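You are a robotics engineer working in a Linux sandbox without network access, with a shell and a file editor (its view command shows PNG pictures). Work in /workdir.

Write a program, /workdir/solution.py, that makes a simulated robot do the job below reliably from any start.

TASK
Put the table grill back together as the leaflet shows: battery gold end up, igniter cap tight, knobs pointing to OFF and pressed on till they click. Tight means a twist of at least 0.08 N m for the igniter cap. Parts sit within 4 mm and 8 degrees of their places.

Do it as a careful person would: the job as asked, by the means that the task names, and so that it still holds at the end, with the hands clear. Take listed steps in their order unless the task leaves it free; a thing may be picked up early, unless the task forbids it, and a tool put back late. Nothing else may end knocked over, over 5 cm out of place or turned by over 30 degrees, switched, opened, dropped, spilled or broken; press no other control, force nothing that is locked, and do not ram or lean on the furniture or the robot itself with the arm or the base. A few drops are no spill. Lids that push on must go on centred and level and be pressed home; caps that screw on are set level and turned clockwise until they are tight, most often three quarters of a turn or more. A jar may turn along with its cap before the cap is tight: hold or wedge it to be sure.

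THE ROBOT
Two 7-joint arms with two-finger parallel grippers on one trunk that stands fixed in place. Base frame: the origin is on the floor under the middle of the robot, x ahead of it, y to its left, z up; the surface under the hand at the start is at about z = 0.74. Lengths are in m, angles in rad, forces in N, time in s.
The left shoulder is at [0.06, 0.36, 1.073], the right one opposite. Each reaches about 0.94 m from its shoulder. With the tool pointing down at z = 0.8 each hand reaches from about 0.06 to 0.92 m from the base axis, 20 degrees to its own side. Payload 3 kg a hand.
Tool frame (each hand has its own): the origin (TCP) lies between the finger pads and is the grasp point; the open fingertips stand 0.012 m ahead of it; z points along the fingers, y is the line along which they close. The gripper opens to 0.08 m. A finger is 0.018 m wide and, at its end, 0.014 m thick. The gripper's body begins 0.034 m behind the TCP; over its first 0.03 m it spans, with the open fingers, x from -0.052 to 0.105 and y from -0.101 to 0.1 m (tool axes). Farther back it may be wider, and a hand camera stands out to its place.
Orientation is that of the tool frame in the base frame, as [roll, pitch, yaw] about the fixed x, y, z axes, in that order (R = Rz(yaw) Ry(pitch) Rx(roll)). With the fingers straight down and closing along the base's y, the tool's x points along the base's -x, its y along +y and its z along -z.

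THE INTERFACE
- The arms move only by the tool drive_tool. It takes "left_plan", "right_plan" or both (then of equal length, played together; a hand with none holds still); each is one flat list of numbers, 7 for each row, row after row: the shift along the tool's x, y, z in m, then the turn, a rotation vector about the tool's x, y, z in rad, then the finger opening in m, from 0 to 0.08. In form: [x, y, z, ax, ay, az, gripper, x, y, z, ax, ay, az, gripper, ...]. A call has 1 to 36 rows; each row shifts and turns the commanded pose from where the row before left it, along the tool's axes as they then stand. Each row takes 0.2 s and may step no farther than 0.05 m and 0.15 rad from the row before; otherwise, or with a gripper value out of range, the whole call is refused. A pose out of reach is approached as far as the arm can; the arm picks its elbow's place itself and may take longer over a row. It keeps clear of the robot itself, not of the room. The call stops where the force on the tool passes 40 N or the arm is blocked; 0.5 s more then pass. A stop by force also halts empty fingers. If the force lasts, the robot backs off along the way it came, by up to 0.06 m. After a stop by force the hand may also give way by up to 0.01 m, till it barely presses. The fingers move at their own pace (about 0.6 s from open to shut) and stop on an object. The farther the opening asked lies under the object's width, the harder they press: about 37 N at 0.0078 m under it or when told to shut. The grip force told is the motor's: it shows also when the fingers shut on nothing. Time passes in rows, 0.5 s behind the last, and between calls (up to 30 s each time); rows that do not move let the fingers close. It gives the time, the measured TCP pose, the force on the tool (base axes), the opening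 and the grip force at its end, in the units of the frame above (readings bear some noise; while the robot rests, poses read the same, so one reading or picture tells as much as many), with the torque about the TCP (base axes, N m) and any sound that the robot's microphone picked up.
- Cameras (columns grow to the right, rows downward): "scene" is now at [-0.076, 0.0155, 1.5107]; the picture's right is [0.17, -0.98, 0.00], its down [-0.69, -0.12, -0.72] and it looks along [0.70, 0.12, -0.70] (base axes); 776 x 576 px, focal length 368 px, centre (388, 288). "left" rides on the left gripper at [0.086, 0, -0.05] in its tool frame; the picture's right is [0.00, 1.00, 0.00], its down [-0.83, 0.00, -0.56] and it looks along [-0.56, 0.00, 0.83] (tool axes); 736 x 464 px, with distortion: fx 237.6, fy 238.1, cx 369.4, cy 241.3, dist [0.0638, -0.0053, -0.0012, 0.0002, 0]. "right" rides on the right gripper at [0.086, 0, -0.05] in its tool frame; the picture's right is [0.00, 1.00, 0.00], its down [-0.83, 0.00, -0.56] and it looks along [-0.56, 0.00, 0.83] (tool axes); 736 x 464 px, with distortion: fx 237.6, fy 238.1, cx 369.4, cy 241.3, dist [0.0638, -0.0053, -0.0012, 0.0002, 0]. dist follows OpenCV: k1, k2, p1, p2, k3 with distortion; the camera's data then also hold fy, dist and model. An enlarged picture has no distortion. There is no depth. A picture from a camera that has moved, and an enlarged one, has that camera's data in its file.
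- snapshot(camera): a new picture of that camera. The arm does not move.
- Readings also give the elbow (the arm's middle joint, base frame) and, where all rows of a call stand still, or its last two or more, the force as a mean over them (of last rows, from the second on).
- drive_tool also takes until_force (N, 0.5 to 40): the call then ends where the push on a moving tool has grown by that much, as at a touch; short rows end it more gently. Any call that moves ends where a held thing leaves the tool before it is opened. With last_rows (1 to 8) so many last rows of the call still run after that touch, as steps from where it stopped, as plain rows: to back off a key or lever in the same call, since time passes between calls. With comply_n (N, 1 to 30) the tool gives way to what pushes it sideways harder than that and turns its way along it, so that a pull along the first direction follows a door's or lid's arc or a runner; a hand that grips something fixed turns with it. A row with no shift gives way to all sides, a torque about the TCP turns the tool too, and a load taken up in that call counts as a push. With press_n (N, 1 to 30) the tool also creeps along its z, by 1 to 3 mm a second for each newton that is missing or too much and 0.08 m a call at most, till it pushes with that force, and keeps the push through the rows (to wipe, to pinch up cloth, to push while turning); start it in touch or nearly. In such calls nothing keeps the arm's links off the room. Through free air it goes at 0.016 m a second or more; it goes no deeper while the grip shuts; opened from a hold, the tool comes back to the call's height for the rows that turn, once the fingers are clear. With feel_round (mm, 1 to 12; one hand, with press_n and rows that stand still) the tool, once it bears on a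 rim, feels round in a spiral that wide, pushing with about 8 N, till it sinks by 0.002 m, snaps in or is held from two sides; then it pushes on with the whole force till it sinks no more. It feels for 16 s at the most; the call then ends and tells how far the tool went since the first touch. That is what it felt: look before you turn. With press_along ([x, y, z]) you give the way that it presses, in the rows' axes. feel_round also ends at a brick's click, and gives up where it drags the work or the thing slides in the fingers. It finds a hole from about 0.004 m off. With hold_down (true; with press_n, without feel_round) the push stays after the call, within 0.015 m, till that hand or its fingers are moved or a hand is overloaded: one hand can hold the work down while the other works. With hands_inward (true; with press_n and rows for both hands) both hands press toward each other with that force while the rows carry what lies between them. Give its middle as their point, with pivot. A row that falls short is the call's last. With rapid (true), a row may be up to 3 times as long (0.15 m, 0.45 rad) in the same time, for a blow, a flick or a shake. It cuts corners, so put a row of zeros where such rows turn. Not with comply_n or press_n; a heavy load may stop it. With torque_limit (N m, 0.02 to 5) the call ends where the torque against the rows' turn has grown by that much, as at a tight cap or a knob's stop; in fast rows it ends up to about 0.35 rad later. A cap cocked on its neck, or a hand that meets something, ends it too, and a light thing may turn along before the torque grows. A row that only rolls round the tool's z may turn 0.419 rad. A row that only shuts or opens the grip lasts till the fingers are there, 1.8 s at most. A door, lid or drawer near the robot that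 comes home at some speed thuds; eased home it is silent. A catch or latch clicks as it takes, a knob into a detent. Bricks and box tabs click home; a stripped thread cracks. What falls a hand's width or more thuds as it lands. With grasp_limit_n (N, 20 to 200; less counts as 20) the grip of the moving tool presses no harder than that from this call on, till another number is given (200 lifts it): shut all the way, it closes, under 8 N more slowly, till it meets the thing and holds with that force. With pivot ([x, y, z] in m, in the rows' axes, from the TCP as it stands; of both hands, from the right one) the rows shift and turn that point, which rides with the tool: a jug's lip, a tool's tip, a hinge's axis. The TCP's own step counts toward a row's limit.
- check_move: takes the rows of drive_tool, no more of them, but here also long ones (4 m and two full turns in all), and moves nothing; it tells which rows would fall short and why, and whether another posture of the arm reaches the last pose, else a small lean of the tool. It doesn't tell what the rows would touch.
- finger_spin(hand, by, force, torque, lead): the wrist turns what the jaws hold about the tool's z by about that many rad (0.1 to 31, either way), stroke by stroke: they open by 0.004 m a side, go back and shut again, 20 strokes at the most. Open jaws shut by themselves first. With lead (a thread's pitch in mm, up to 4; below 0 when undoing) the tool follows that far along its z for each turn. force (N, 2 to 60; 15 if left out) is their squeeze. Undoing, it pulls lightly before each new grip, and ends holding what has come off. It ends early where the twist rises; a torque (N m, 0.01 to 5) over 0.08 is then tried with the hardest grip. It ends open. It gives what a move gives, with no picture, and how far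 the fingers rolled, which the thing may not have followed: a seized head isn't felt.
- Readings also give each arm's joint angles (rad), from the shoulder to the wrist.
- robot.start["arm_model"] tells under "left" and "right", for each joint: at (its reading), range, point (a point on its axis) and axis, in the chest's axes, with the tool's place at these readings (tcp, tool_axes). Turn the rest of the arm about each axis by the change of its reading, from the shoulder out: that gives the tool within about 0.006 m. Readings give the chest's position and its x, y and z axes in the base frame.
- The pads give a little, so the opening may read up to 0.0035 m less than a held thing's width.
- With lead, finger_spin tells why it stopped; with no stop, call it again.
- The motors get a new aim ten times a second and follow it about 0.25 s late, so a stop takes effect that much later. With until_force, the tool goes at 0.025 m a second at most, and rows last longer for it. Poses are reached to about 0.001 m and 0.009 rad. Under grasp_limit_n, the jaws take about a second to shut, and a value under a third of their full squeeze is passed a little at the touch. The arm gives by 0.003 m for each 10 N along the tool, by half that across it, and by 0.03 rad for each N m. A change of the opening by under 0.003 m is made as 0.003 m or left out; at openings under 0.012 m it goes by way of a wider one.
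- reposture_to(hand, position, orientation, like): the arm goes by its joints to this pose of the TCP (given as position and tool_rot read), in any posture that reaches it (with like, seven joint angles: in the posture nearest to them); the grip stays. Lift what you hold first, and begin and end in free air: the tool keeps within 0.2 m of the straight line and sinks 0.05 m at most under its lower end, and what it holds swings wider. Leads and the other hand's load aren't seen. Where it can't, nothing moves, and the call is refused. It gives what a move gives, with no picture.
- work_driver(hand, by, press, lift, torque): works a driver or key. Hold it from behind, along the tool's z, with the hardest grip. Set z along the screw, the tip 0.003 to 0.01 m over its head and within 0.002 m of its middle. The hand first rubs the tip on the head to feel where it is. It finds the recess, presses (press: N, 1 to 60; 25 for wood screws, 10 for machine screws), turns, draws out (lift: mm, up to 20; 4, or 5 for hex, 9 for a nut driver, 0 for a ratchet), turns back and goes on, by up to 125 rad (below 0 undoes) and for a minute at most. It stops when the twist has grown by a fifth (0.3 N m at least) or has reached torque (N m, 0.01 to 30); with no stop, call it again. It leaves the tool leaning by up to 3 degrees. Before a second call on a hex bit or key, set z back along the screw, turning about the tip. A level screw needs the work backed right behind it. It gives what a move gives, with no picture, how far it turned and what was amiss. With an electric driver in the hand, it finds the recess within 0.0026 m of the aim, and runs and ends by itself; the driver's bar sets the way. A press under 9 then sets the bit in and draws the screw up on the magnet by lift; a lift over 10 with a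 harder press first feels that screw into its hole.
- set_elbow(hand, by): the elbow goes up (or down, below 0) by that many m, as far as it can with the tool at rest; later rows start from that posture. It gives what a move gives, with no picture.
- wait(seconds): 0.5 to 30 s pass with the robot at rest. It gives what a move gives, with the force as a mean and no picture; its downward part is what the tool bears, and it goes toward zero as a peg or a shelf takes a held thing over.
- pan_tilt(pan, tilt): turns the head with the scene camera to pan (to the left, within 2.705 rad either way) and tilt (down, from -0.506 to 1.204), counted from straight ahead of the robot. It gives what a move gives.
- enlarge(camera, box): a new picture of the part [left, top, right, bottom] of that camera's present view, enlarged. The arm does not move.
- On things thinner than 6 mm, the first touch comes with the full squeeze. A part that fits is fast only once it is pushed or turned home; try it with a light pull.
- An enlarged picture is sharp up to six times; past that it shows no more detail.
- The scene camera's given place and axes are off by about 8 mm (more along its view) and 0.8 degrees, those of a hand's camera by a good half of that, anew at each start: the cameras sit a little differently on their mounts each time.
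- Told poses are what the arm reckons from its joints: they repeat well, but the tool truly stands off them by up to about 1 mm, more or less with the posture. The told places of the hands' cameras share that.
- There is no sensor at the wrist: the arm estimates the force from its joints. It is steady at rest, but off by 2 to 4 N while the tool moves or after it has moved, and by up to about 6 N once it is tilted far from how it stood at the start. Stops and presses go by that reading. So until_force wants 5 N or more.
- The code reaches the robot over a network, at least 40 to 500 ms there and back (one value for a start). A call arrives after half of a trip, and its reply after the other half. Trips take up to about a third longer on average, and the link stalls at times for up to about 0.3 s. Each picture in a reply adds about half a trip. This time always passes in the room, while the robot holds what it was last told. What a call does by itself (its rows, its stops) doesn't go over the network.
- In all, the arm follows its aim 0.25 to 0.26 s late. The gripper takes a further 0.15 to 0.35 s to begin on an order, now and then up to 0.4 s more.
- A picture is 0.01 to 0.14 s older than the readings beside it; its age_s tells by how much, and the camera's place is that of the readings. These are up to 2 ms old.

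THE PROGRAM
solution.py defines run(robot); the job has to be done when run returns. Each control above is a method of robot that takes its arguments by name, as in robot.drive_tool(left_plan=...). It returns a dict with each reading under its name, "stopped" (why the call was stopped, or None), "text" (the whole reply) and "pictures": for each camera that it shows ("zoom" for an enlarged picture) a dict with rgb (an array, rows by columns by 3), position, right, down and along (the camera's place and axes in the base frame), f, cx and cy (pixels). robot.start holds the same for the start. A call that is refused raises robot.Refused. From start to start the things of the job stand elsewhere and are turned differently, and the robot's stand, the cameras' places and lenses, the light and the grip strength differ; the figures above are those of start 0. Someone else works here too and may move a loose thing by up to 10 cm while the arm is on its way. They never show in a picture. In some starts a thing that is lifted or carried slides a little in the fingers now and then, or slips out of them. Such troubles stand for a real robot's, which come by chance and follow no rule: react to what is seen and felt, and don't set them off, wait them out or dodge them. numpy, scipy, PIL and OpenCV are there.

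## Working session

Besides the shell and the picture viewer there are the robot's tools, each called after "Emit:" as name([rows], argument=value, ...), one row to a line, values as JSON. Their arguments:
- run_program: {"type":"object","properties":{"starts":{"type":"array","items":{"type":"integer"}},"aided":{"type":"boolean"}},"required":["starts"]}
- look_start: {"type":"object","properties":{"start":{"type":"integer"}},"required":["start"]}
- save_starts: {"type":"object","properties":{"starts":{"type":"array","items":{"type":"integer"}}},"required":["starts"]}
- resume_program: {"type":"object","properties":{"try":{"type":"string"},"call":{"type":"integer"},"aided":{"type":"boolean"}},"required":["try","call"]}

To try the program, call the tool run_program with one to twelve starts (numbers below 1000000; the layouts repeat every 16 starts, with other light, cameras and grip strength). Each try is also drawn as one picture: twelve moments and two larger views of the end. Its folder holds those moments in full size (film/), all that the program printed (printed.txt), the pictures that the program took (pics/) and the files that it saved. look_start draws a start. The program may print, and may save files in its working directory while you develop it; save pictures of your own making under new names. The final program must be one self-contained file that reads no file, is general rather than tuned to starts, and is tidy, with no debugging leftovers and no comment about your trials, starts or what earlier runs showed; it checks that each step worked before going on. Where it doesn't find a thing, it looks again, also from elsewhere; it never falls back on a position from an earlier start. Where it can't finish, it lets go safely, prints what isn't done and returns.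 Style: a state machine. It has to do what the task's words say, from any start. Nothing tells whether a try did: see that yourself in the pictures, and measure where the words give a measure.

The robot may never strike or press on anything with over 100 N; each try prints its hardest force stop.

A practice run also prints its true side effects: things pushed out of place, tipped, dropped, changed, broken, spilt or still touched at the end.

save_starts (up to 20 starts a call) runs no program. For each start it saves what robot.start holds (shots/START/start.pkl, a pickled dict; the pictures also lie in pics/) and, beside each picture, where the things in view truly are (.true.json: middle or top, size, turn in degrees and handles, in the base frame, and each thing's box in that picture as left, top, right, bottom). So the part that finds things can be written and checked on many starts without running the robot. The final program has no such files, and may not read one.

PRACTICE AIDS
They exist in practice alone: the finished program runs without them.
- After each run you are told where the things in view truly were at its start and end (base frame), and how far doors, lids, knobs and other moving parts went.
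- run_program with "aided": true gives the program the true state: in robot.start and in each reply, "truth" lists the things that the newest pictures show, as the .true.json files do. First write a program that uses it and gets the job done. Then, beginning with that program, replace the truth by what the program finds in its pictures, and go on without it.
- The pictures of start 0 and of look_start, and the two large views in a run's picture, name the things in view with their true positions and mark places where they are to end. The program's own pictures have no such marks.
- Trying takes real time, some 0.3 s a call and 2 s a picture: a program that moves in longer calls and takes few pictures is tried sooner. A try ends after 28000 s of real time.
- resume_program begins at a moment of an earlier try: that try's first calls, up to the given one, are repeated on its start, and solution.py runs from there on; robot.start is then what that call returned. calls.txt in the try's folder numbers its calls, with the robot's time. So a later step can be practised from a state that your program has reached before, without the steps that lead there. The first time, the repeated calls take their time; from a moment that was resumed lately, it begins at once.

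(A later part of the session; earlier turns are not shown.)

```bash
cd /workdir && ls runs | tail -30; cat dev/lg.py; cat dev/end.py; cat dev/endf.py
```

```text
030_start70
030_start71
030_start72
030_start73
030_start74
030_start75
031_start65
031_start70
031_start74
031_start76
031_start77
031_start78
031_start79
031_start80
031_start81
031_start82
031_start83
031_start84
032_start110
032_start85
032_start86
032_start87
032_start88
032_start89
032_start90
032_start91
032_start92
032_start93
032_start94
032_start95
"""lg.py RUN [from_call to_call]: short digest, or the full log between two calls"""
import sys,re,glob
for d in sorted(glob.glob(f'/workdir/runs/{sys.argv[1]}')):
    L=[re.sub(r' *(\| )?\w+ joints allow a turn about the tool.s z of: \[.*?\]','',l.rstrip()).replace("{'until_force': 8}",'uf').replace('. ','.0 ') for l in open(d+'/log.txt')]
    L=[re.sub(r' +',' ',l).replace('[ ','[').replace('-0.0','0').replace('0.0','0') for l in L]
    if len(sys.argv)>2:
        a,b=map(int,sys.argv[2:4]); c=0; o=''
        for l in L:
            m=re.match(r' c(\d+) ',l) or re.search(r'after call (\d+)',l)
            if m: c=int(m[1])
            if a<=c<=b: o+=(l if l.startswith(' err') else '\n'+l[:330])
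        print(o)
    else:
        print('==',d); o=''; st=''; n=0
        for l in L:
            m=re.match(r'([A-Z_]+) after call (\d+)',l)
            if m: st=m[1]; c=m[2]; n=0
            elif l.startswith(' MOVE'): o+=f'\n{c} '+re.sub(r'\(.*\)','',l[6:]).replace('briquette','briq')
            elif l.startswith(' fit') and not st.startswith('CALIB'):
                n+=1; m=re.search(r's=(\S+) mm \[(.*?)\] deg \[(.*?)\]',l); v=[float(x) for x in (m[2]+' '+m[3]).split()]
                if st=='APPROACH' and n>1: continue
                o+=f' |{st[:2]} {m[1][1:] if m[1][0]=="0" else m[1]}'+''.join(f' {k}{x:g}' for k,x in zip('xyzRPY',v) if abs(x)>=(3 if st=='APPROACH' else 1))
            elif l.startswith((' TROUBLE',' CHAOS p')) or ('heard' in l and 'snap' not in l) or ('stopped' in l and 'twist' not in l) or 'Error' in l: o+='\n   !'+l[:200]
        print(o)
"""end.py GLOB: the last scene zoom of each run"""
exec(open('/workdir/dev/rl.py').read())
ims=[];names=[]
for d in sorted(glob.glob('runs/'+sys.argv[1])):
    f=sorted(glob.glob(d+'/pics/*zoom.png'),key=lambda f:int(f.split('/')[-1].split('_')[0]))[-1]
    ims.append(cv2.imread(f)[40:440]); names.append(d[5:])
sheet(ims,'/workdir/pics/t.png',3,520,268,rot=False,names=names)
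"""endf.py GLOB: crop of the end's large view + last zoom"""
exec(open('/workdir/dev/rl.py').read())
ims=[];names=[]
for d in sorted(glob.glob('runs/'+sys.argv[1])):
    f=sorted(glob.glob(d+'/pics/*zoom.png'),key=lambda f:int(f.split('/')[-1].split('_')[0]))[-1]
    ims.append(cv2.imread(f)); names.append(d[5:])
sheet(ims,'/workdir/pics/t.png',3,480,303,rot=False,names=names)
```

```bash
cd /workdir && cat src/60_job.py
```

```text
# ---------------------------------------------------------------- what is known of the table

WORKTOP = [[x, y, z] for x, z in ((0.5, TABLE_Z), (1.15, 1.05)) for y in (-0.6, 0.85)]
UNITS = np.array([0.5 * MM] * 3 + [0.002] * 3)


class Bench:
    """The grill, its seats, and all things as they were last seen."""

    def __init__(self):
        self.grill, self.seats = Thing(GRILL, np.eye(4)), leaflet_seats()
        self.things, self.outline = [self.grill], None
        self.lost = []  # things that were not where they should have been

    def fitted(self):
        return [self.grill] + [seat.thing for seat in self.seats if seat.thing]

    def loose(self):
        return [thing for thing in self.things if thing not in self.fitted()]

    def strays(self):
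        """Loose parts that lie in or on the grill."""
        return [thing for thing in self.loose()
                if not on_table(thing) and np.abs((inv(self.grill.pose) @ thing.pose)[:2, 3]).max() < 0.125]

    def missing(self):
        kinds = [GRILL, LEAFLET, HOLDER] + [seat.kind for seat in self.seats]
        for thing in self.things:
            kinds.remove(thing.kind.part)
        return kinds

    def goal(self, seat, near=None):
        """A seat's pose; of those that are as good, the one nearest to a given pose."""
        base = seat.within.thing if seat.within else self.grill
        pose = (base.pose if base else self.goal(seat.within)) @ seat.pose
        return pose if near is None else min(seat.kind.likes(pose), key=lambda like: apart(like, near)[1])

    def out_of_reach(self):
        """By how much the farthest empty seat lies too far from both shoulders."""
        return max(min(math.dist(self.goal(seat)[:2, 3], shoulder(hand)[:2]) for hand in SIDES)
                   for seat in self.seats if not seat.thing) - FARTHEST

    def stack(self):
        """Raises the parts that were taken to lie on the table, but must lie on another part."""
        for bed, thing in itertools.permutations(self.loose(), 2):
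            if not propped(thing) and bears(bed, thing):
                thing.pose = shifted(thing.pose, z=BEDS[bed.kind])

    def forget(self, thing):
        self.things, self.lost = without(self.things, thing), [thing] + self.lost

    def last_places(self):
        """Where parts such as the missing ones were lost."""
        return [thing.pose[:2, 3] for thing in self.lost if thing.kind.part in self.missing()][:2]

    def haunts(self):
        """Where to look for the missing parts: where they were lost, then all over the table."""
        last = self.last_places()
        grid = [place for place in itertools.product((0.6, 0.77, 0.94), np.arange(-0.7, 1, 0.18))
                if within(self.outline, place) > -0.02 and math.dist(place, self.grill.pose[:2, 3]) > 0.08]
        return last + sorted(grid, key=lambda place: math.dist(place, last[0]) if last else 0)

    def candidates(self, kind):
        """Groups of loose things of which one has to be moved next, the most pressing group first."""
        parts = [thing for thing in self.loose() if thing.kind.part is kind]
        tumbled_ones = [[thing] for lying in TUMBLED for thing in parts if thing.kind is lying]
        return list(filter(None, [self.strays()[:1]] if self.strays() else
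                           [[thing for thing in parts if thing.kind is kind], *tumbled_ones]))

    def match(self, views, thing, spans, slack=np.zeros(6), pivot=None, guess=None):
        guess = thing.pose if guess is None else guess
        return fit(views, thing.kind.shape, guess, spans, slack, bodies(without(self.things, thing)), pivot)

    def follow(self, view, thing, shift, turn, least=0.6, anchor=False):
        """Finds a thing that can only have slid and turned on what it rests on. Returns whether it was found.

        An anchor tells where the hand truly is: a part tells its height, the grill all of its place.
        """
        turn *= thing.kind.turns <= 4
        askew = 0.1 * (thing in self.loose() and (propped(thing) or overlies(thing, self.loose())))
        pose, support = self.match([view], thing, [shift, shift, 0.012 if askew else 0.003 * anchor, 0, 0, turn],
                                   [0, 0, MM + 0.05 * askew, askew, askew, 0])
        if support < least or hole_vote(view, thing.kind, pose, bodies(without(self.things, thing))) < -0.6:
            return False
        error = (thing.pose - pose)[:3, 3] * (1 if anchor and thing is self.grill else np.array([0, 0, not askew]))
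        if anchor:
            view.hand.correct(view, error)
        change = shifted(pose, *error) @ inv(thing.pose)
        for rider in self.fitted() if thing is self.grill else [thing]:
            rider.pose = change @ rider.pose
        return True

    def refresh(self, view, things):
        """Corrects the poses of those of the things that a close view shows."""
        for thing in things:
            if thing.kind is not LEAFLET and view.inside(view.project(corners_of(thing))).all():
                self.follow(view, thing, 0.009, 0.08)

    def anchor(self, view):
        """Finds the grill in a hand's view. Returns whether it is still about where it was."""
        return any(self.follow(view, self.grill, shift, 3 * shift, least, anchor=True)
                   for shift, least in ((0.004, 0.62), (0.012, 0.5)))

    def locate(self, views, thing, near):
        """Finds a part that lies in the grill near a pose, perhaps askew. Returns the share of its edges found."""
        turns, slack = thing.kind.turns <= 4, [0, 0, 0, 0.04, 0.04, 0]
        fits = [self.match(views, thing, [0.004, 0.004, MM, 0, 0, 0.1 * turns], np.multiply(slack, 0.3), guess=near)]
        for shift, tilt, turn in ((0.008, 0, 0.15), (0.012, 0.3, 0.3)):
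            if likeliest(fits)[1] < 0.85:
                fits.append(self.match(views, thing, [shift] * 3 + [tilt, tilt, turn * turns], slack, guess=near))
        thing.pose, support = likeliest(fits)
        return support

    def is_home(self, thing, seat):
        goal, shape = self.goal(seat, thing.pose), thing.kind.shape
        aside = np.linalg.norm((apply(thing.pose, shape.middle) - apply(goal, shape.middle))[:2])
        proud = np.abs(corners_of(thing) - apply(goal, shape.corners))[:, 2].max()
        turned = apart(thing.pose, goal)[1] if thing.kind.turns <= 4 else tilt_of(thing.pose)
        LOG.append(f"aside {aside / MM:.1f} proud {proud / MM:.1f} turned {turned / DEG:.1f}")  #DEV
        return aside < 3.2 * MM and proud < 2.5 * MM and turned < 6 * DEG


def align_mount(hand, grill, pads, sightings):
    """Finds the camera's mount and the grill's pose that explain how the pads and the grill were seen."""
    def poses(values):
        return nudge(values[:6]), grill.pose @ frame(values[6:9], values[9])

    def misses(values):
        (mount, pose), lift = poses(values), frame([0, 0, 0.07])
        return np.concatenate([twist_of(inv(pose @ lift) @ told @ mount @ seen @ lift) / UNITS
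                               for told, seen in sightings] + [(pads[0] @ mount @ pads[1])[:3, 3] / (0.2 * MM)])

    guess = np.r_[twist_of(hand.camera.mount), np.zeros(4)]
    hand.camera.mount, grill.pose = poses(least_squares(misses, guess, loss="soft_l1").x)


# ---------------------------------------------------------------- the job

CAP_TORQUE = 0.2  # N m; tight is 0.08


class Assembly:
    """A state machine: each state does one step, checks it, and returns the next state or raises Trouble."""

    def __init__(self, robot):
        self.link, self.bench = Link(robot), Bench()
        self.scene = Camera(self.link, "scene")
        self.hands = {name: Hand(self.link, name) for name in SIDES}
        self.uncalibrated = [*self.hands.values(), self.scene]
        self.hand = self.hands["left"]  # the one at work
        self.move = self.thing = self.seat = None
        self.held = None  # the pose of the part in the tool's axes
        self.views = []  # of the part since it was let go
        self.unreviewed = []  # seats filled in the present step of the leaflet
        self.haunts, self.searches = [], []  # where a search has still to look, and its last two views
        self.stale = False  # whether the table has to be surveyed again
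        self.patience, self.moves_left, self.bumps = 25, 90, 0
        self.deadline = time.process_time() + 1800

    def run(self):
        state = self.find_grill
        while state:
            try:
                state = state()
            except (Trouble, ValueError, cv2.error) as trouble:
                print(f"{state.__name__}: {trouble}")
                self.patience -= 1
                state = None if state == self.finish else self.recover if self.patience > -4 else self.finish
        undone = [seat.kind.name for seat in self.bench.seats if not seat.thing]
        print(f"Not fitted: {', '.join(undone)}." if undone else "The grill is put together.")

    # ---- states that find the things

    def find_grill(self):
        self.park(*self.hands.values())
        found = spot(self.chart_table(), [GRILL], [], (0.02, 0.015, 0.02))
        if not found:
            raise Trouble("the grill is not in sight")
        self.bench.grill.pose = found[0].pose
        return self.calibrate_hand

    def calibrate_hand(self):
        """Finds how a hand's camera is mounted, from its pads and from several views of the grill."""
        hand, grill, pads, sightings = self.uncalibrated[0], self.bench.grill, None, []
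        if hand is self.scene:
            return self.calibrate_scene
        side, place = SIDES[hand.name], grill.pose[:3, 3] + [-0.07, 0, 0.18]
        line = (place - shoulder(hand.name)) * [1, 1, 0]
        place -= unit(line) * max(np.linalg.norm(line) - 0.76, 0)
        for heading, lean in ((0.7, 0), (-0.2, 0.35), (-1.3, 0)):
            self.go(hand, tool_pose(place, side * heading, lean=lean), 0.02)
            if not pads:
                shape, tool = hand.body
                view = hand.look(apply(tool, shape.points), 0.02)
                seen, support = fit([view], shape, tool, [0.018] * 3 + [0] * 3, [0] * 3 + [0.015] * 3, pivot=tool)
                if support < 0.6:
                    continue
                pads = inv(tool) @ view.told, inv(view.pose) @ seen
                hand.camera.mount = inv(pads[1] @ pads[0])
            view, seen = hand.look(corners_of(grill), 0.02), grill.pose
            for reach in (0.012 if sightings else 0.05, 0.004):
                seen, support = fit([view], GRILL_SHAPE, seen, [reach, reach, 0.008, 0, 0, 0.06],
                                    [0, 0, 0, 0.03, 0.03, 0])
            if support > 0.6:
                sightings.append((view.told, inv(view.pose) @ seen))
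                align_mount(hand, grill, pads, sightings)
        if len(sightings) < 2:
            raise Trouble(f"the {hand.name} camera does not show the fingers and the grill")
        self.uncalibrated.remove(hand)
        return self.calibrate_hand

    def calibrate_scene(self):
        self.park(*self.hands.values())
        view = self.scene.look(corners_of(self.bench.grill), 0.04)
        seen, support = fit([view], GRILL_SHAPE, self.bench.grill.pose, [0.045, 0.045, 0.04, 0, 0, 0.05],
                            [0, 0, 0, 0.02, 0.02, 0])
        if support < 0.65:
            raise Trouble("the scene camera does not show the grill where the hands saw it")
        self.scene.mount = inv(view.told) @ self.bench.grill.pose @ inv(seen) @ view.pose
        self.uncalibrated.remove(self.scene)
        return self.survey

    def survey(self):
        """Finds all things on the table anew, with the arms out of the way."""
        bench, self.stale = self.bench, False
        self.park(*self.hands.values())
        if not bench.follow(self.scene.look(corners_of(bench.grill), 0.1), bench.grill, 0.11, 0.3):
            raise Trouble("the grill is not in sight")
        bench.things = bench.fitted() + [thing for thing in bench.loose() if thing.kind.then or propped(thing)]
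        bench.things += spot(self.chart_table(), [LEAFLET], bench.things, (0.02, 0.02, 0))
        low, high = bench.outline[:, 1].min() + 0.2, bench.outline[:, 1].max() - 0.2
        for y in np.linspace(low, high, math.ceil((high - low) / 0.28) + 1):
            view = self.scene.look([[0.5, y, TABLE_Z], [1.02, y, TABLE_Z + 0.04],
                                    [0.75, y - 0.24, TABLE_Z], [0.75, y + 0.24, TABLE_Z]])
            bench.things += spot(Chart(view, bench.outline), bench.missing(), bench.things)
        self.haunts = bench.haunts()
        return self.search

    def search(self):
        """Looks from close by for parts that are still missing, whichever way up they lie."""
        bench, wanted = self.bench, [kind for kind in self.bench.missing() if kind.grips]
        if self.stale and not self.haunts:
            return self.survey
        if not wanted or not self.haunts:
            self.patience -= 4 * bool(wanted)
            bench.stack()
            return self.choose
        point = np.array([*self.haunts.pop(0), TABLE_Z])
        if self.look_down_on(point, self.searches):
            view = self.hand.look([point], 0.15)
            self.searches = self.searches[-1:] + [view]
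            bench.refresh(view, bench.loose())
            found = spot(Chart(view, bench.outline), wanted, bench.things, (0.008, 0.008, 0.002))
            bench.things += found
            bench.refresh(view, found)
        return self.search

    # ---- states that move a part

    def choose(self):
        bench = self.bench
        empty = [seat for seat in bench.seats if not seat.thing]
        kind = empty[0].kind if empty else None
        self.moves_left, self.bumps = self.moves_left - 1, 0
        if self.moves_left < 0 or self.patience <= 0 or time.process_time() > self.deadline:
            return self.finish
        if any(seat.kind is not kind for seat in self.unreviewed):
            return self.review
        if not empty:
            return self.finish
        if self.stale:
            return self.survey
        if bench.out_of_reach() > 0:
            return self.pull_grill
        if not bench.candidates(kind):
            raise Trouble(f"no {kind.name} is in sight")
        for loose in bench.candidates(kind):
            goals = {seat: bench.goal(seat) for seat in empty if seat.kind is kind is loose[0].kind}
            if move := next_move(bench.things, loose, bench.outline, goals):
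                self.move, self.hand, self.thing, self.seat = move, self.hands[move.hand], move.thing, move.place.seat
                self.thing.pose, self.thing.tries = move.pick.pose, self.thing.tries + 1
                return self.approach
        self.patience -= 4
        bench.forget(loose[0])
        raise Trouble(f"there is no way to move the {loose[0].kind.name}")

    def pull_grill(self):
        """Draws the grill by the neck of its igniter just far enough for the hands to get at all its seats."""
        bench, grill = self.bench, self.bench.grill
< truncated lines 292-308 >
...self.move
        self.go(hand, shifted(thing.pose @ move.grip.pose, z=0.065), move.grip.opening)
        view = hand.look(corners_of(thing), 0.05)
        if not bench.follow(view, thing, 0.016, 0.1, 0.6 if on_table(thing) else 0.4, anchor=True):
            bench.forget(thing)
            raise Trouble(f"the {thing.kind.name} is no longer where it was")
        bench.refresh(view, without(bench.loose(), thing))
        cost, rise = rate(Relief(without(bench.things, thing)), hand.name, move.grip, thing.pose[None],
                          move.grip.opening, spare_depth(thing))
        move.pick = Stand(cost[0], thing.pose, rise[0])
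        if np.isinf(move.pick.cost):
            return self.choose
        return self.grasp if move.grip.width else self.slide

    def slide(self):
        """Draws the part along the table under the shut fingertips."""
        hand, thing, move = self.hand, self.thing, self.move
        tool = thing.pose @ move.grip.pose
        hand.sink(tool, 0.025 if thing.kind is CUP else 3 * MM, -2 * MM)
        if hand.pose[2, 3] > tool[2, 3] + 0.025:
            raise Trouble(f"something is in the way over the {thing.kind.name}")
        hand.press(8)
        start, way = hand.pose, (move.place.pose - thing.pose)[:2, 3]
        for share in np.linspace(0, 1, 2 + int(np.linalg.norm(way) / 0.06))[1:]:
            if (sunk := (start - hand.pose)[2, 3]) < 0.012:  # else the fingertips have slipped off
                hand.move(shifted(start, *share * way, -sunk), step=0.008, **hand.pressing(8))
        thing.pose = shifted(thing.pose, *(hand.pose - start)[:2, 3])
        hand.lift(0.065)
        return self.check_spot

    def grasp(self):
        hand, thing, grip = self.hand, self.thing, self.move.grip
        tool = shifted(thing.pose @ grip.pose, z=self.move.pick.rise)
        if not hand.sink(tool, 0.02, 0):
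            raise Trouble(f"something is in the way beside the {thing.kind.name}")
        hand.set_jaws(0, grasp_limit_n=20 if thing.kind is CUP else 200)
        least = 0 if grip in thing.kind.makeshifts else grip.width - 4.5 * MM
        if not hand.holds or not least < hand.width < grip.width + 2.5 * MM:
            hand.set_jaws(grip.opening)
            raise Trouble(f"the {thing.kind.name} is not between the fingers")
        self.held = inv(tool) @ thing.pose
        if not hand.lift(0.04, 0.01):
            raise Trouble(f"the {thing.kind.name} has not come along")
        return self.carry

    def carry(self):
        """Takes the part over its place and looks how it sits in the fingers."""
        bench, hand, thing, place = self.bench, self.hand, self.thing, self.move.place
        relief, tool = Relief(without(bench.things, thing)), place.pose @ inv(self.held)
        rise = max(relief.hand_rise(hand.name, tool[None], hand.width)[0, 3] + 0.005, thing.kind.entry + 0.025,
                   relief.rise(thing.kind.shape.surface(6 * MM), place.pose[None])[0, 3] + 0.012)
        if place.seat:
            rise = max(rise, OVER_GRILL - place.pose[2, 3])
        if not hand.travel(shifted(tool, z=rise), relief, load=(thing.kind.shape, self.held)) or not hand.holds:
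            raise Trouble(f"the {thing.kind.name} has not arrived")
        thing.pose = hand.pose @ self.held
        if self.move.grip in thing.kind.makeshifts:
            return self.lay_down
        view, fits = hand.look(corners_of(thing), 0.03), []
        for slid, shift, turn in ((0, 0.008, 0.15), (0, 0.018, 0.6), (-0.03, 0.015, 0.1), (0.03, 0.015, 0.1)):
            if not fits or likeliest(fits)[1] < 0.8:
                fits.append(bench.match([view], thing, [shift, 0, shift, 0.03, turn, 0], [0, MM, 0, 0, 0, 0.02],
                                        hand.pose, thing.pose @ frame([slid, 0, 0])))
        pose, support = likeliest(fits)
        if support > (0.6 if thing.kind is GRATE else 0.68):
            thing.pose, self.held = pose, inv(hand.pose) @ pose
            return self.aim if place.seat else self.rake if place.raked else self.lay_down
        if place.seat or place.raked:
            raise Trouble(f"the {thing.kind.name} has slipped in the fingers")
        return self.lay_down

    def rake(self):
        """Dips the grate in behind a part that the fingers cannot get at, draws it out, and takes the grate back."""
        hand, stroke = self.hand, self.move.place
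        self.move, self.stale = replace(self.move, place=self.move.pick), True
        if not hand.sink(stroke.pose @ inv(self.held), 0.02, 0):
            raise Trouble(f"something is in the way behind the {stroke.raked.kind.name}")
        start = hand.pose
        hand.move(shifted(start, *stroke.pull), step=5 * MM, until_force=10)
        stroke.raked.pose = shifted(stroke.raked.pose, *(hand.pose - start)[:2, 3])
        hand.move(shifted(hand.pose, *-6 * MM * unit(stroke.pull)))
        return self.carry

    def lay_down(self):
        """Lays the part on the table, from where it will be taken another way."""
        hand, thing, move = self.hand, self.thing, self.move
        tool = move.place.pose @ inv(self.held)
        hand.sink(tool, 0.02, 0.5 * MM)
        if hand.holds and hand.pose[2, 3] > tool[2, 3] + 11 * MM and self.bumped():
            raise Trouble(f"something is in the way under the {thing.kind.name}")
        self.let_go(move.grip.opening)
        if move.place.turned:
            thing.kind, thing.pose = move.place.turned.kind, move.place.turned.pose
        return self.check_spot

    def aim(self):
        """Looks where exactly the seat is, and whether the hand has room there as it holds the part now."""
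        bench, hand, thing, move, seat = self.bench, self.hand, self.thing, self.move, self.seat
        view = hand.look([move.place.pose[:3, 3]], 0.13)
        if not bench.anchor(view):
            raise Trouble("the grill is no longer where it was")
        if seat.within:
            bench.follow(view, seat.within.thing, 0.002, 0.01)
        goal, grip = bench.goal(seat, thing.pose), replace(move.grip, pose=inv(self.held))
        cost, rise = rate(Relief(without(bench.things, thing)), hand.name, grip, goal[None], release_opening(grip),
                          thing.kind.drop)
        distance, angle = apart(grip.pose, move.grip.pose)
        if np.isinf(cost[0]) and (distance > 3 * MM or angle > 0.04):
            raise Trouble(f"the {thing.kind.name} cannot be put in as it is held now")
        move.place = Stand(cost[0], goal, rise[0] if np.isfinite(cost[0]) else move.place.rise, seat)
        return {CAP: self.set_cap_on, KNOB: self.press_knob_on}.get(thing.kind, self.put_in)

    def put_in(self):
        """Lowers the part until it is in its seat, or so deep in its guides that it will drop in."""
        hand, place, entry = self.hand, self.move.place, self.thing.kind.entry
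        tool, rise = place.pose @ inv(self.held), place.rise + 0.5 * MM
        deep_enough = tool[2, 3] + max(rise + 2.5 * MM, entry - 18 * MM)
        hand.sink(tool, max(entry, rise) + 0.008, rise)
        if hand.holds and hand.pose[2, 3] > deep_enough:
            if self.bumps == 0 and self.bumped():
                return self.carry
            hand.press(8, feel_round=3)
        if hand.holds and hand.pose[2, 3] > deep_enough:
            if self.bumped():
                return self.carry
            if self.thing.kind is BATTERY:
                raise Trouble("the battery does not go in")
        self.let_go(release_opening(self.move.grip))
        return self.check_seat

    def press_knob_on(self):
        hand, tool = self.hand, self.move.place.pose @ inv(self.held)
        hand.sink(tool, 0.02, 0.012)
        clicked = hand.press(8)
        if not clicked and hand.pose[2, 3] > tool[2, 3] + 5 * MM:
            clicked = hand.press(12, feel_round=3)
        clicked = clicked or hand.press(18) or hand.press(30)
        if clicked or not hand.move(shifted(hand.pose, z=0.04), step=0.003, until_force=8):
            self.let_go(release_opening(self.move.grip))
            return self.check_seat
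        if self.bumped():
            return self.carry
        raise Trouble("the knob does not click")

    def set_cap_on(self):
        hand, tool = self.hand, self.move.place.pose @ inv(self.held)
        hand.sink(tool, 0.028, 0.013)
        hand.press(6)
        if not hand.holds:
            raise Trouble("the cap has slipped out of the fingers")
        if hand.pose[2, 3] > tool[2, 3] + 9 * MM:
            if self.bumped():
                return self.carry
            raise Trouble("the cap does not go onto its neck")
        hand.set_jaws(release_opening(self.move.grip))
        self.held, self.thing.pose, self.views = None, self.move.place.pose, []
        return self.screw_cap_down

    def screw_cap_down(self):
        """Turns the cap in strokes that keep the fingers off the firebox, until it resists twice running."""
        hand, stalls = self.hand, 0
        start = tool_pose(self.thing.pose[:3, 3] + [0, 0, 0.028], yaw_of(self.bench.grill.pose) + 0.7)
        for _ in range(30):
            hand.move(start)
            reply = self.link.call("finger_spin", hand=hand.name, by=1.6, force=30, torque=CAP_TORQUE, lead=2)
            stalls = stalls + 1 if "twist" in (reply["stopped"] or "") else 0
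            if stalls == 2:
                hand.move(start)
                hand.lift(0.06)
                return self.check_seat
        raise Trouble("the cap does not get tight")

    # ---- states that check

    def check_spot(self):
        """Looks how the part has come to lie on the table."""
        bench, thing = self.bench, self.thing
        view = self.hand.look(corners_of(thing), 0.04)
        if not bench.follow(view, thing, 0.008, 0.1, 0.8) and not bench.follow(view, thing, 0.025, 0.9):
            bench.forget(thing)
            raise Trouble(f"the {thing.kind.name} is not where it was let go")
        return self.choose

    def check_seat(self):
        """Looks how the part lies in its seat; in doubt, from more sides. Only then does it count as fitted."""
        bench, thing, seat = self.bench, self.thing, self.seat
        goal = bench.goal(seat, thing.pose)
        view = self.hand.look(apply(goal, thing.kind.shape.corners), 0.06)
        bench.anchor(view)
        self.views.append(view)
        support = bench.locate(self.views, thing, goal)
        faint = thing.kind in (CUP, BURNER, GRATE) and len(self.views) > 1  # steel on steel
        if bench.is_home(thing, seat) and support > (0.45 if faint else 0.7 - 0.03 * len(self.views)):
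            seat.thing = thing
            self.unreviewed.append(seat)
            return self.choose
        if len(self.views) < 3:
            return self.change_view
        if support < (0.45 if faint else 0.6):
            bench.forget(thing)
            raise Trouble(f"the {thing.kind.name} is not where it was let go")
        print(f"The {thing.kind.name} is not in its seat yet.")
        self.patience -= 2
        return self.choose

    def change_view(self):
        self.look_down_on(apply(self.thing.pose, self.thing.kind.shape.middle), self.views)
        return self.check_seat

    def review(self):
        """Before the next step of the leaflet, looks whether the parts of this one have stayed in their seats."""
        bench, seats, self.unreviewed = self.bench, self.unreviewed[:-1], []
        if seats:
            points = np.vstack([corners_of(seat.thing) for seat in seats])
            self.look_down_on(points.mean(0))
            view = self.hand.look(points, 0.06)
            bench.anchor(view)
        while seats:
            seat = seats.pop()
            thing, seat.thing = seat.thing, None
            if bench.locate([view], thing, thing.pose) < 0.5 or not bench.is_home(thing, seat):
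                self.thing, self.seat, self.views, self.unreviewed = thing, seat, [view], seats
                return self.change_view
            seat.thing = thing
        return self.choose

    # ---- states that get out of trouble, and the end

    def recover(self):
        """Has a part that is still held laid down on the table; then everything is looked at again."""
        bench, hand, thing, move = self.bench, self.hand, self.thing, self.move
        self.link.call("wait", seconds=1)
        self.stale = True
        if move:
            move.grip.cost += 0.3  # so that the next attempt differs
        if self.held is not None and hand.holds:
            hand.lift(0.06)
            hold = {(hand.name, move.grip): move.pick} if thing.kind is not BATTERY else None
            relay = relay_move(Relief(without(bench.things, thing)), bench.outline, thing, hold, hold,
                               [] if move.place.seat else [move.place.pose])[0]
            self.move = relay or replace(move, place=move.pick)
            return self.carry
        if self.held is not None:
            bench.forget(thing)
            self.held = None
        self.haunts = bench.last_places()[:1]
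        return self.finish if self.patience <= 0 else self.find_grill if self.uncalibrated else self.search

    def finish(self):
        """Sets down what is still held, on whatever is under it, and takes the hands away."""
        hand = self.hand
        if hand.holds:
            hand.move(shifted(hand.pose, z=TABLE_Z - hand.pose[2, 3]), step=2 * MM, until_force=8)
            hand.set_jaws(hand.width + 0.012)
            hand.lift(0.065)
        self.park(*self.hands.values())

    # ---- helpers

    def chart_table(self):
        view = self.scene.look(WORKTOP)
        if (outline := table_outline(view)) is None:
            raise Trouble("the table is not in sight")
        self.bench.outline = outline
        return Chart(view, outline, 1)

    def bumped(self):
        """Counts a touch that came too early. Returns whether to try once more."""
        self.bumps += 1
        return self.bumps < 3

    def let_go(self, opening):
        self.hand.set_jaws(opening)
        self.held, self.thing.pose, self.views = None, self.move.place.pose, []
        self.hand.lift(0.065)

    def look_down_on(self, point, earlier=()):
        """Brings a hand's camera over a point, on another side than in the earlier views. Returns whether it can."""
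        found = vantage(Relief(self.bench.things), point, [view.pose[:3, 3] for view in earlier], self.hand.name)
        if found:
            self.hand = self.hands[found[0]]
            self.go(self.hand, found[1])
        return bool(found)

    def go(self, hand, target, opening=None):
        self.park(*(other for other in self.hands.values() if other is not hand or hand.twist > 1.3))
        if not hand.travel(target, Relief(self.bench.things), opening):
            raise Trouble(f"the {hand.name} hand has not got where it should")

    def park(self, *hands):
        for hand in hands:
            hand.park(Relief(self.bench.things))


def run(robot):
    Assembly(robot).run()
```

```bash
cd /workdir && python3 dev/lg.py 032_start87 | cut -c1-400; python3 dev/lg.py 032_start88 | grep -n '!' ; python3 dev/lg.py 032_start110 | grep -n -B1 '!'; python3 dev/end.py '032*'
```

```text
== /workdir/runs/032_start87
 |FI .88 x-6.4 y3.7 z4.2 |SU .91 |SU .87 x-18.1 y8.8 z17.3
38 grease cup r w36 l5 r0 x-30  up0 cpu 1 |AP .90 |CA .85 x-1.3 z1.8 P-1.3 |AI .92 z-1.2 |CH .90 |CH .95
56 burner l w18 l-0 r8 x0  up7 cpu 3 |AP .92 |CA .88 |AI .83 x1 |CH .89 |CH .77 |CH .75 |CH .75
75 burner l w18 l-0 r-8 x-14  up7 cpu 2 |AP .93 |CA .88 |AI .82 |CH .86 |CH .67 |CH .67 |CH .67 |RE .89 |RE .87
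96 tray l w50 l10 r0 x-16  up0 cpu 1 |AP .94 |CA .89 |AI .80 |CH .81 |CH .89
114 tray l w50 l20 r0 x-32  up2 cpu 1 |AP .94 |CA .89 |AI .87 |CH .90 |CH .82 |CH .82 |CH .82 |RE .87 x1 |RE .97
135 briq r w41 l20 r0 x-10  up2 cpu 4 |AP .76 |CA .90 x-1.8 P4.3 |AI .80 |AI .93 |CH .73 |CH .89 Y1.5
154 briq r w41 l10 r0 x-9  up2 cpu 4 |AP .79 |CA .83 |AI .79 |AI .88 |CH .73 |CH .87
172 briq l w41 l-0 r0 x-8  up2 cpu 3 |AP .87 |CA .88 |AI .88 x1.4 |AI .94 |CH .94 |CH .93
192 briq r w41 l10 r0 x-9  up2 cpu 2 |AP .80 |CA .79 |CA .79 |CA .51 x-9.2 z-12.1 P5.4 |CA .56 x-7.1 z-2.8 |AI .85 x1.2 |AI .85 |CH .83 |CH .84 |CH .84 |CH .84
212 briq r w33 l15 r0 x-0  up0 RELAY cpu 3 |AP .87 |CA .88 |CH .83
229 briq r w41 l10 r0 x7  up4 cpu 2 |AP .90 |CA .90 |AI .78 x-1.6 |AI .77 |CH .88 |CH .98
247 briq r w49 l10 r0 x0  up0 RELAY cpu 3 |AP .85 |CH .12 x8.1 y-6.1 Y5.4 |CH .85 x-5.9 y-9.4 Y30.5
261 briq r w41 l10 r0 x-1  up2 cpu 1 |AP .93 |CA .92 P1.4 |AI .88 |AI .84 |CH .72 |CH .85 |CH .86 |CH .86
279 briq r w33 l-0 r0 x0  up0 RELAY cpu 1 |AP .74 |CA .90 |CH .80
295 briq r w41 l20 r0 x-2  up2 cpu 1 |AP .87 |CA .86 |AI .82 |AI .70 |CH .81 |CH .94
313 briq r w33 l25 r0 x-0  up0 RELAY cpu 1 |AP .88 |CA .88 P1.6 |CH .84
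329 briq l w41 l15 r0 x-1  up2 cpu 0 |AP .87 |CA .93 |AI .81 |AI .78 |CH .86 |CH .91 |RE .87 |RE .81 |RE .82 |RE .82 |RE .84 |RE .84 |RE .84 |RE .91 x-1 |RE .80 |RE .80 |RE .80 |RE 0 |RE 0 |RE 0 |CH .93 |CH .87 x-1.7 |RE .94 |RE .73 |RE .73 |RE .73 |RE .82 |RE .83 |RE .83
358 grate l w0 l-0 r0 x0  up0 RELAY cpu 7 |AP .85 |CH .87 Y-1.5
369 grate l w5 l10 r0 x-1  up0 cpu 1 |AP .85 |CA .76 |CA .76 |CA .60 |CA .58 x14.1 z-1.5 R-1.3 |AI .80 |CH .73 x-1.6 |CH .86 x1.4
387 grate l w0 l-0 r0 x-55  up0 RELAY cpu 7 |AP .87 |CH .84
399 grate l w5 l-0 r0 x0  up0 cpu 1 |AP .90 |CA .76 |CA .76 |CA .65 x-18.3 z-3.7 R1.5 |CA .50 |AI .70 |CH .69 |CH .84 y-1 |CH .83 y-1 |CH .83 y-1 |RE .85 x1.3 |RE .82 |RE .82 |RE .82
420 battery r w14 l-0 r0 x0  up2 cpu 1 |AP .94 |CA .90 |AI .93 |CH .92 |CH .96
440 igniter cap r w31 l-0 r0 x0  up0 cpu 0 |AP .94 |CA .94 |AI .81 |CH .88 |CH .91
486 knob r w11 l-0 r0 x0  up0 cpu 0 |AP .96 |CA .93 |AI .77 |CH .83 |CH .91
507 knob r w11 l-0 r0 x0  up0 cpu 0 |AP .96 |CA .98 |AI .78 x3 z1 |CH .82 |CH .82 |CH .83 |CH .83 |RE .75 x-1.6 z1.3 |RE .82 y-2.3 z-1.2 |RE .96 y-2.3 z-2 |CH .94 x-1.8 y-1.2 |CH .54 |CH .66 z-6.7 Y-1 |CH .65 y-1.2 z-4.3 |CH .98 x2.1 |CH .60 |CH .59 |CH .59
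535 knob r w11 l-0 r0 x0  up0 cpu 0 |AP .90
   ! c542 t1253 r 5 z=126.8 w=11.2 F [-0.5 0 -2.3] e1.28 j3=0.1 | heard: pop |CA .91 |AI .78 x-1.8 |CH .85 |CH .91
25:   ! c424 t976 l 5 uf z=19.3 w=0.7 F [-1.2 0.2 -3.4] e1.16 j3=-0.3 stopped in row 3 (left hand): the force on the tool passed its limit at 40 N (the readings are from after the stop); the commanded pose i |CH .81
13-224 briq l w41 l20 r0 x-10  up2 cpu 3 |AP .87
14:   ! TROUBLE the briquette is not between the fingers |SU .84 |SU .96 x-2.5 y-1.1 z-1
--
29-507 grate l w0 l-0 r0 x-0  up0 RELAY cpu 6 |AP .88
30:   ! c512 t1111 l 5 uf z=18.9 w=10 F [-1.9 1.5 4.2] e1.29 j3=0.3 stopped in row 5 (left hand): the force on the tool passed its limit at 40 N (the readings are from after the stop); the commanded pose is  |CH .46 x-2.2 y-2.2 Y-6.2 |CH .86 x-1.2 y-3.8 Y-8
--
37-649 knob l w11 l-10 r0 x-1  up0 cpu 0 |AP .96 |CA .97 |AI .90
38:   ! c665 t1520 l 10 {'press_n': 12, 'feel_round': 3} z=89.3 w=11.4 F [-0.8 0.4 2.6] e1.31 j3=0.5 stopped in row 8 (left hand): it sank and bears again, or is held from two sides; the commanded pose is no |CH .88 |CH .87 |RE .76 |RE .86
```

View /workdir/pics/t.png

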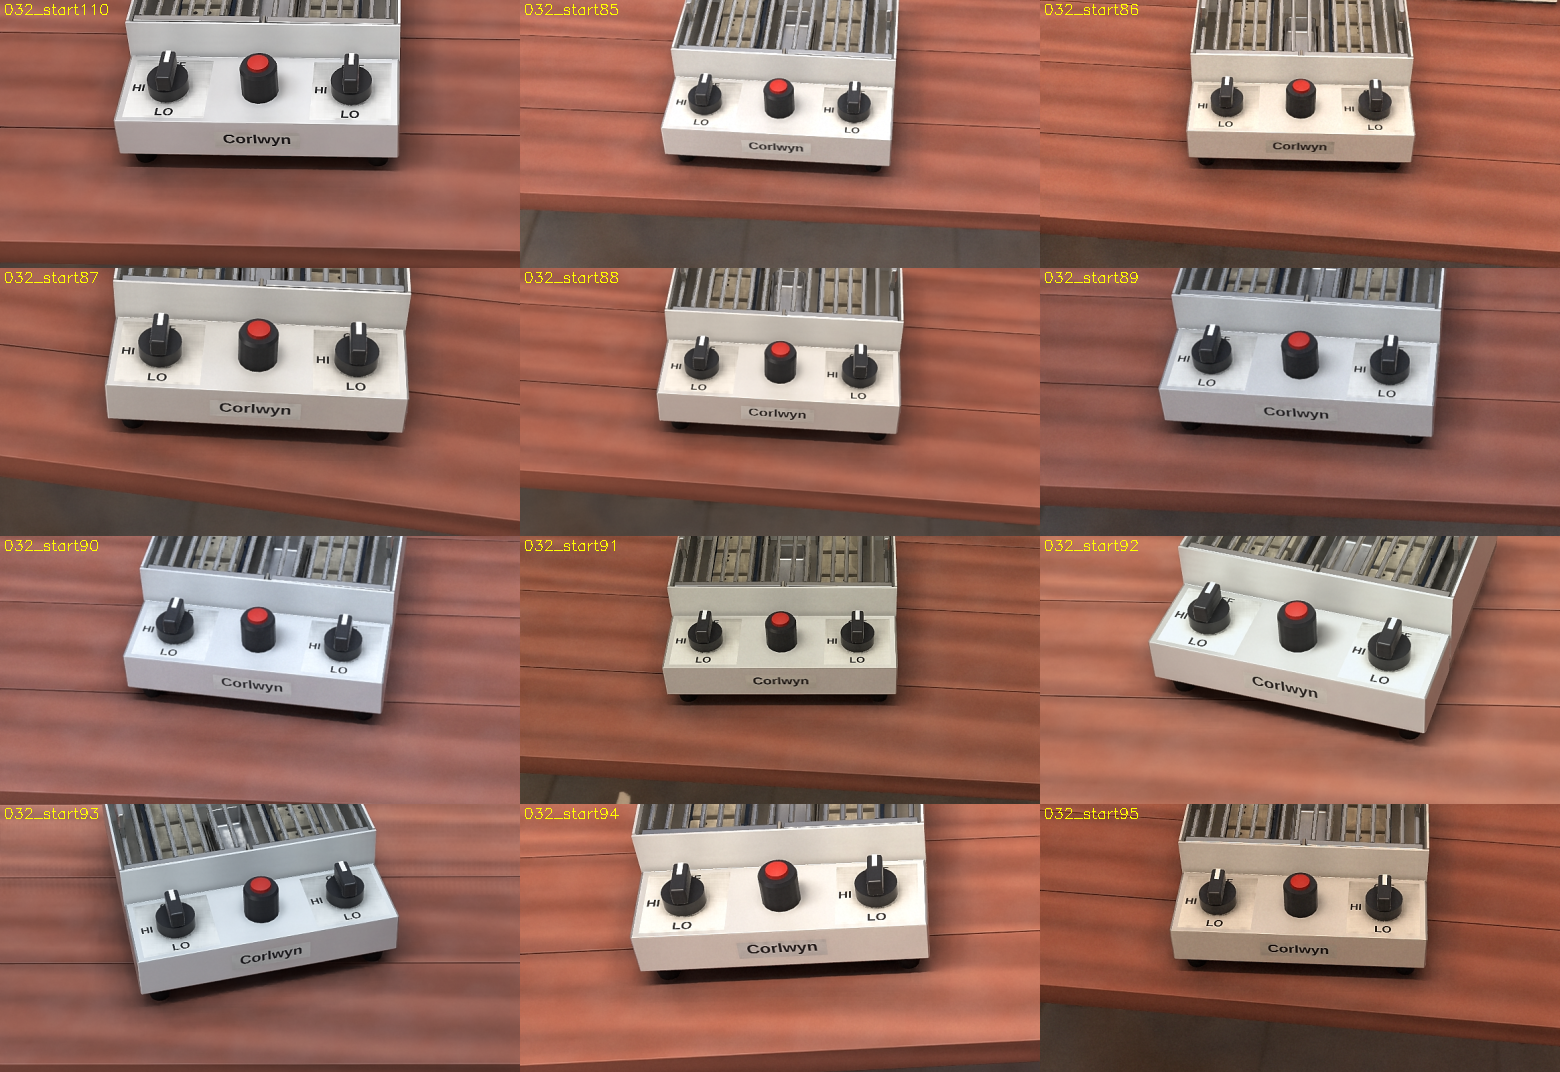

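```bash
cd /workdir && python3 dev/lg.py 032_start87 495 556 | cut -c1-330; ls runs/032_start87/pics | tail -20
```

```text
AIM after call 496
 fit203 pic108 grill s=0.77 mm [-0.6 0.2 0.7] deg [0 0 0.]
PRESS_KNOB_ON after call 498
 c499 t1160 r 6 uf z=106.3 w=11.2 F [-1.4 0.7 -1.5] e1.27 j3=0.1 err [0.2 -0.2 -1.0 ] [-4.0 3.0 -3.]
 c500 t1161 r 5 uf z=99.8 w=11.2 F [-0.9 0.4 -1.3] e1.27 j3=0.1 err [0.5 0.6 0.5] [4.0 3.0 -3.]
 c501 t1164 r 10 {'press_n': 8} z=88.1 w=11.2 F [0.3 -1.4 8.4] e1.26 j3=0.1
 c502 t1167 r 10 {'press_n': 18} z=87.9 w=11.2 F [-4.7 -4.6 19.9] e1.26 j3=0.1
 c503 t1170 r 10 {'press_n': 30} z=86.6 w=11.2 F [-9.2 -6.8 28.8] e1.26 j3=0.1 | heard: snap
 c504 t1172 r 1 z=86.5 w=17.3 F [0.5 0.8 -2.0 ] e1.26 j3=0.1
 c505 t1173 r 5 z=134.9 w=17.3 F [-0.2 -0.2 -1.7] e1.29 j3=0.1 err [-1.0 -0.3 -16.6] [0 0 0.]
CHECK_SEAT after call 505
 fit204 pic109 grill s=0.83 mm [-0.3 0.4 -0.3] deg [0 0 0.1]
 fit205 pic109 knob s=0.91 mm [0.7 0.3 -0.4] deg [0 -0.2 -0.3]
 HOME ['aside 0.7 proud 0.4 turned 0.5'] drift [0.9 -0.2 0.3]
CHOOSE after call 507
 MOVE knob r w11 l-0 r0 x0 (0.667,-0.294 h134 c0.1)->(0.617,0.149 h-176 c0.1) up0 cpu 0
APPROACH after call 507
 c508 t1181 r 21 z=91.4 w=23.2 F [-1.5 0.2 -1.6] e1.29 j3=0.4 err [2.1 0.5 1.3] [-5.0 0 -0.]
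 fit206 pic110 knob s=0.96 mm [0.9 -0.8 -0.2] deg [0 0 -0.]
GRASP after call 510
 c511 t1186 r 11 uf z=44.6 w=23.2 F [-0.5 -0.3 -2.5] e1.27 j3=0.4 err [0.8 -0.2 -0.3] [5.0 2.0 0.]
 c512 t1189 r 10 uf z=24.8 w=23.2 F [-0.1 -0.3 -1.1] e1.26 j3=0.4 err [-0.8 0.5 -0.1] [-4.0 1.0 1.]
 c513 t1190 r 1 {'grasp_limit_n': 200} z=25.0 w=11.2 F [-1.3 -1.5 -1.4] e1.26 j3=0.4
 c514 t1192 r 5 z=65.7 w=11.2 F [-0.1 -0.5 -1.5] e1.28 j3=0.4 err [-0.5 0.3 0.7] [0 0 0.]
CARRY after call 514
 c515 t1196 r 17 z=129.9 w=11.2 F [-1.4 0.1 -0.8] e1.19 j3=0.6 err [-0.6 0.1 0 ] [2.0 -2.0 2.]
 fit207 pic111 knob s=0.98 mm [-0.3 0.3 -0.2] deg [-0.2 0.6 -0.3]
AIM after call 517
 fit208 pic112 grill s=0.78 mm [3.0 0.6 1.0 ] deg [0 0 -0.1]
PRESS_KNOB_ON after call 519
 c520 t1202 r 6 uf z=107.2 w=11.2 F [-0.3 0.5 -2.2] e1.18 j3=0.6 err [-0.4 -0.3 -0.5] [-3.0 1.0 -0.]
 c521 t1203 r 5 uf z=100.4 w=11.2 F [-0.3 0.6 -1.5] e1.17 j3=0.6 err [-0.2 -0.2 0.7] [7.0 2.0 -0.]
 c522 t1206 r 10 {'press_n': 8} z=87.3 w=11.2 F [-7.0 -3.4 6.9] e1.17 j3=0.6 | heard: snap
 c523 t1208 r 1 z=87.2 w=17.3 F [-0.4 -0.4 -1.8] e1.17 j3=0.6
 c524 t1209 r 5 z=147.3 w=17.3 F [-1.5 -0.5 -2.8] e1.19 j3=0.6 err [1.1 -0.3 -4.9] [0 0 0.]
CHECK_SEAT after call 524
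 fit209 pic113 grill s=0.82 mm [-0.1 0.1 0.1] deg [0 0 -0.]
 fit210 pic113 knob s=0.82 mm [-0.6 -0.2 -0.7] deg [0.2 0.1 0.1]
 fit211 pic113 knob s=0.83 mm [-0.6 -0.2 -0.7] deg [0.4 0.2 0.1]
 fit212 pic113 knob s=0.83 mm [-0.6 -0.2 -0.7] deg [0.4 0.2 0.1]
 HOME ['aside 0.7 proud 0.8 turned 0.3'] drift [-2.0 -1.0 -0.6]
CHOOSE after call 526
REVIEW after call 526
 c527 t1217 r 18 z=177.5 w=17.3 F [-0.7 0.4 -1.3] e1.26 j3=0.3 err [0.3 -0.4 0.2] [5.0 0 -0.]
 fit213 pic114 grill s=0.75 mm [-1.6 0.4 1.3] deg [0 0 0.1]
 fit214 pic114 knob s=0.82 mm [-0.6 -2.3 -1.2] deg [0 0 -0.4]
 fit215 pic114 knob s=0.96 mm [-0.7 -2.3 -2.0 ] deg [-0.5 -0.1 -0.5]
 HOME ['aside 1.8 proud 2.5 turned 1.1'] drift [-0.4 -1.4 -2.0 ]
CHANGE_VIEW after call 529
 c530 t1223 r 16 z=175.1 w=17.3 F [0 1.0 -1.9] e1.27 j3=0 err [-0.1 0.8 -0.3] [3.0 -2.0 -2.]
CHECK_SEAT after call 530
 fit216 pic115 grill s=0.94 mm [-1.8 -1.2 -0.9] deg [0 0 0.]
 fit217 pic114+115 knob s=0.54 mm [0.2 0 -0.7] deg [0.2 -0.4 -0.2]
 fit218 pic114+115 knob s=0.66 mm [0.5 -0.6 -6.7] deg [-0.3 0.2 -1.0 ]
 fit219 pic114+115 knob s=0.65 mm [0 -1.2 -4.3] deg [0 0 -0.3]
 HOME ['aside 0.8 proud 6.7 turned 1.0'] drift [1.4 -0.2 -1.1]
CHANGE_VIEW after call 532
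 c533 t1233 r 29 z=171.3 w=17.3 F [-1.3 -0.9 -1.1] e1.31 j3=0.7 err [-0.3 -0.5 0.2] [-6.0 3.0 2.]
CHECK_SEAT after call 533
 fit220 pic116 grill s=0.98 mm [2.1 0.4 -0.7] deg [0 0 -0.]
 fit221 pic114+115+116 knob s=0.60 mm [0.1 0.2 -0.3] deg [0.5 -0.3 -0.2]
 fit222 pic114+115+116 knob s=0.59 mm [0.1 0.2 -0.3] deg [0.8 -0.5 -0.1]
 fit223 pic114+115+116 knob s=0.59 mm [0.1 0.2 -0.3] deg [0.8 -0.5 -0.1]
 HOME ['aside 0.2 proud 0.5 turned 0.6'] drift [-0.8 -0.6 -0.3]
CHOOSE after call 535
 MOVE knob r w11 l-0 r0 x0 (0.628,002 h4 c0.1)->(0.628,002 h4 c0.1) up0 cpu 0
APPROACH after call 535
 c536 t1242 r 26 z=152.8 w=23.2 F [-0.3 0.3 -2.6] e1.29 j3=0.1 err [0.1 -0.3 0.3] [1.0 0 -4.]
 fit224 pic117 knob s=0.90 mm [-1.0 -0.5 -0.8] deg [-0.3 -0.1 -0.2]
GRASP after call 538
 c539 t1247 r 11 uf z=106.5 w=23.2 F [-1.7 0.8 -2.4] e1.27 j3=0.1 err [0.2 0 -0.2] [6.0 1.0 -1.]
 c540 t1250 r 10 uf z=86.0 w=23.2 F [-0.2 0.2 -1.5] e1.26 j3=0.1 err [0.5 0.1 -0.7] [-4.0 1.0 -1.]
 c541 t1251 r 1 {'grasp_limit_n': 200} z=86.2 w=11.2 F [-0.5 1.1 -1.8] e1.26 j3=0.1
 c542 t1253 r 5 z=126.8 w=11.2 F [-0.5 0 -2.3] e1.28 j3=0.1 | heard: pop err [-0.5 0.5 0.6] [-1.0 1.0 -0.]
CARRY after call 542
 c543 t1255 r 5 z=131.0 w=11.2 F [-0.7 0.6 -1.1] e1.28 j3=0.1 err [0.3 -0.6 0.3] [1.0 -7.0 1.]
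 fit225 pic118 knob s=0.91 mm [0.3 0.1 -0.4] deg [0 0.5 -0.4]
AIM after call 545
 fit226 pic119 grill s=0.78 mm [-1.8 -0.4 -0.3] deg [0 0 0.1]
PRESS_KNOB_ON after call 547
 c548 t1260 r 6 uf z=106.4 w=11.2 F [-0.7 0.3 -2.1] e1.27 j3=0.1 err [0.4 0.2 -0.6] [0 2.0 0.]
 c549 t1262 r 5 uf z=98.7 w=11.2 F [-0.7 0.9 -2.3] e1.27 j3=0.1 err [-0.6 -0.2 -0.3] [0 2.0 0.]
 c550 t1265 r 10 {'press_n': 8} z=87.1 w=11.2 F [-1.1 0 7.0 ] e1.26 j3=0.1
 c551 t1268 r 10 {'press_n': 18} z=86.8 w=11.2 F [-3.7 -2.3 17.7] e1.26 j3=0.1
 c552 t1270 r 10 {'press_n': 30} z=86.1 w=11.2 F [-9.4 -7.7 30.4] e1.26 j3=0.1 | heard: snap
 c553 t1272 r 1 z=86.0 w=17.3 F [-1.8 -0.4 -1.7] e1.26 j3=0.1
 c554 t1274 r 5 z=134.1 w=17.3 F [-0.6 0.1 -1.9] e1.29 j3=0.1 err [-1.5 -0.7 -16.9] [0 0 0.]
CHECK_SEAT after call 554
 fit227 pic120 grill s=0.85 mm [0.3 -0.2 -0.2] deg [0 0 -0.]
 fit228 pic120 knob s=0.91 mm [0.6 0.4 -0.4] deg [0 -0.1 0 ]
 HOME ['aside 0.8 proud 0.4 turned 0.1'] drift [0.8 0.1 0.2]
CHOOSE after call 556
REVIEW after call 556
 HOME [] drift [0.8 0.1 0.2]
CHOOSE after call 556
FINISH after call 556
583_zoom.json
583_zoom.png
586_zoom.json
586_zoom.png
589_zoom.json
589_zoom.png
592_zoom.json
592_zoom.png
595_zoom.json
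595_zoom.png
603_zoom.json
603_zoom.png
605_zoom.json
605_zoom.png
614_zoom.json
614_zoom.png
617_zoom.json
617_zoom.png
618_zoom.json
618_zoom.png
```

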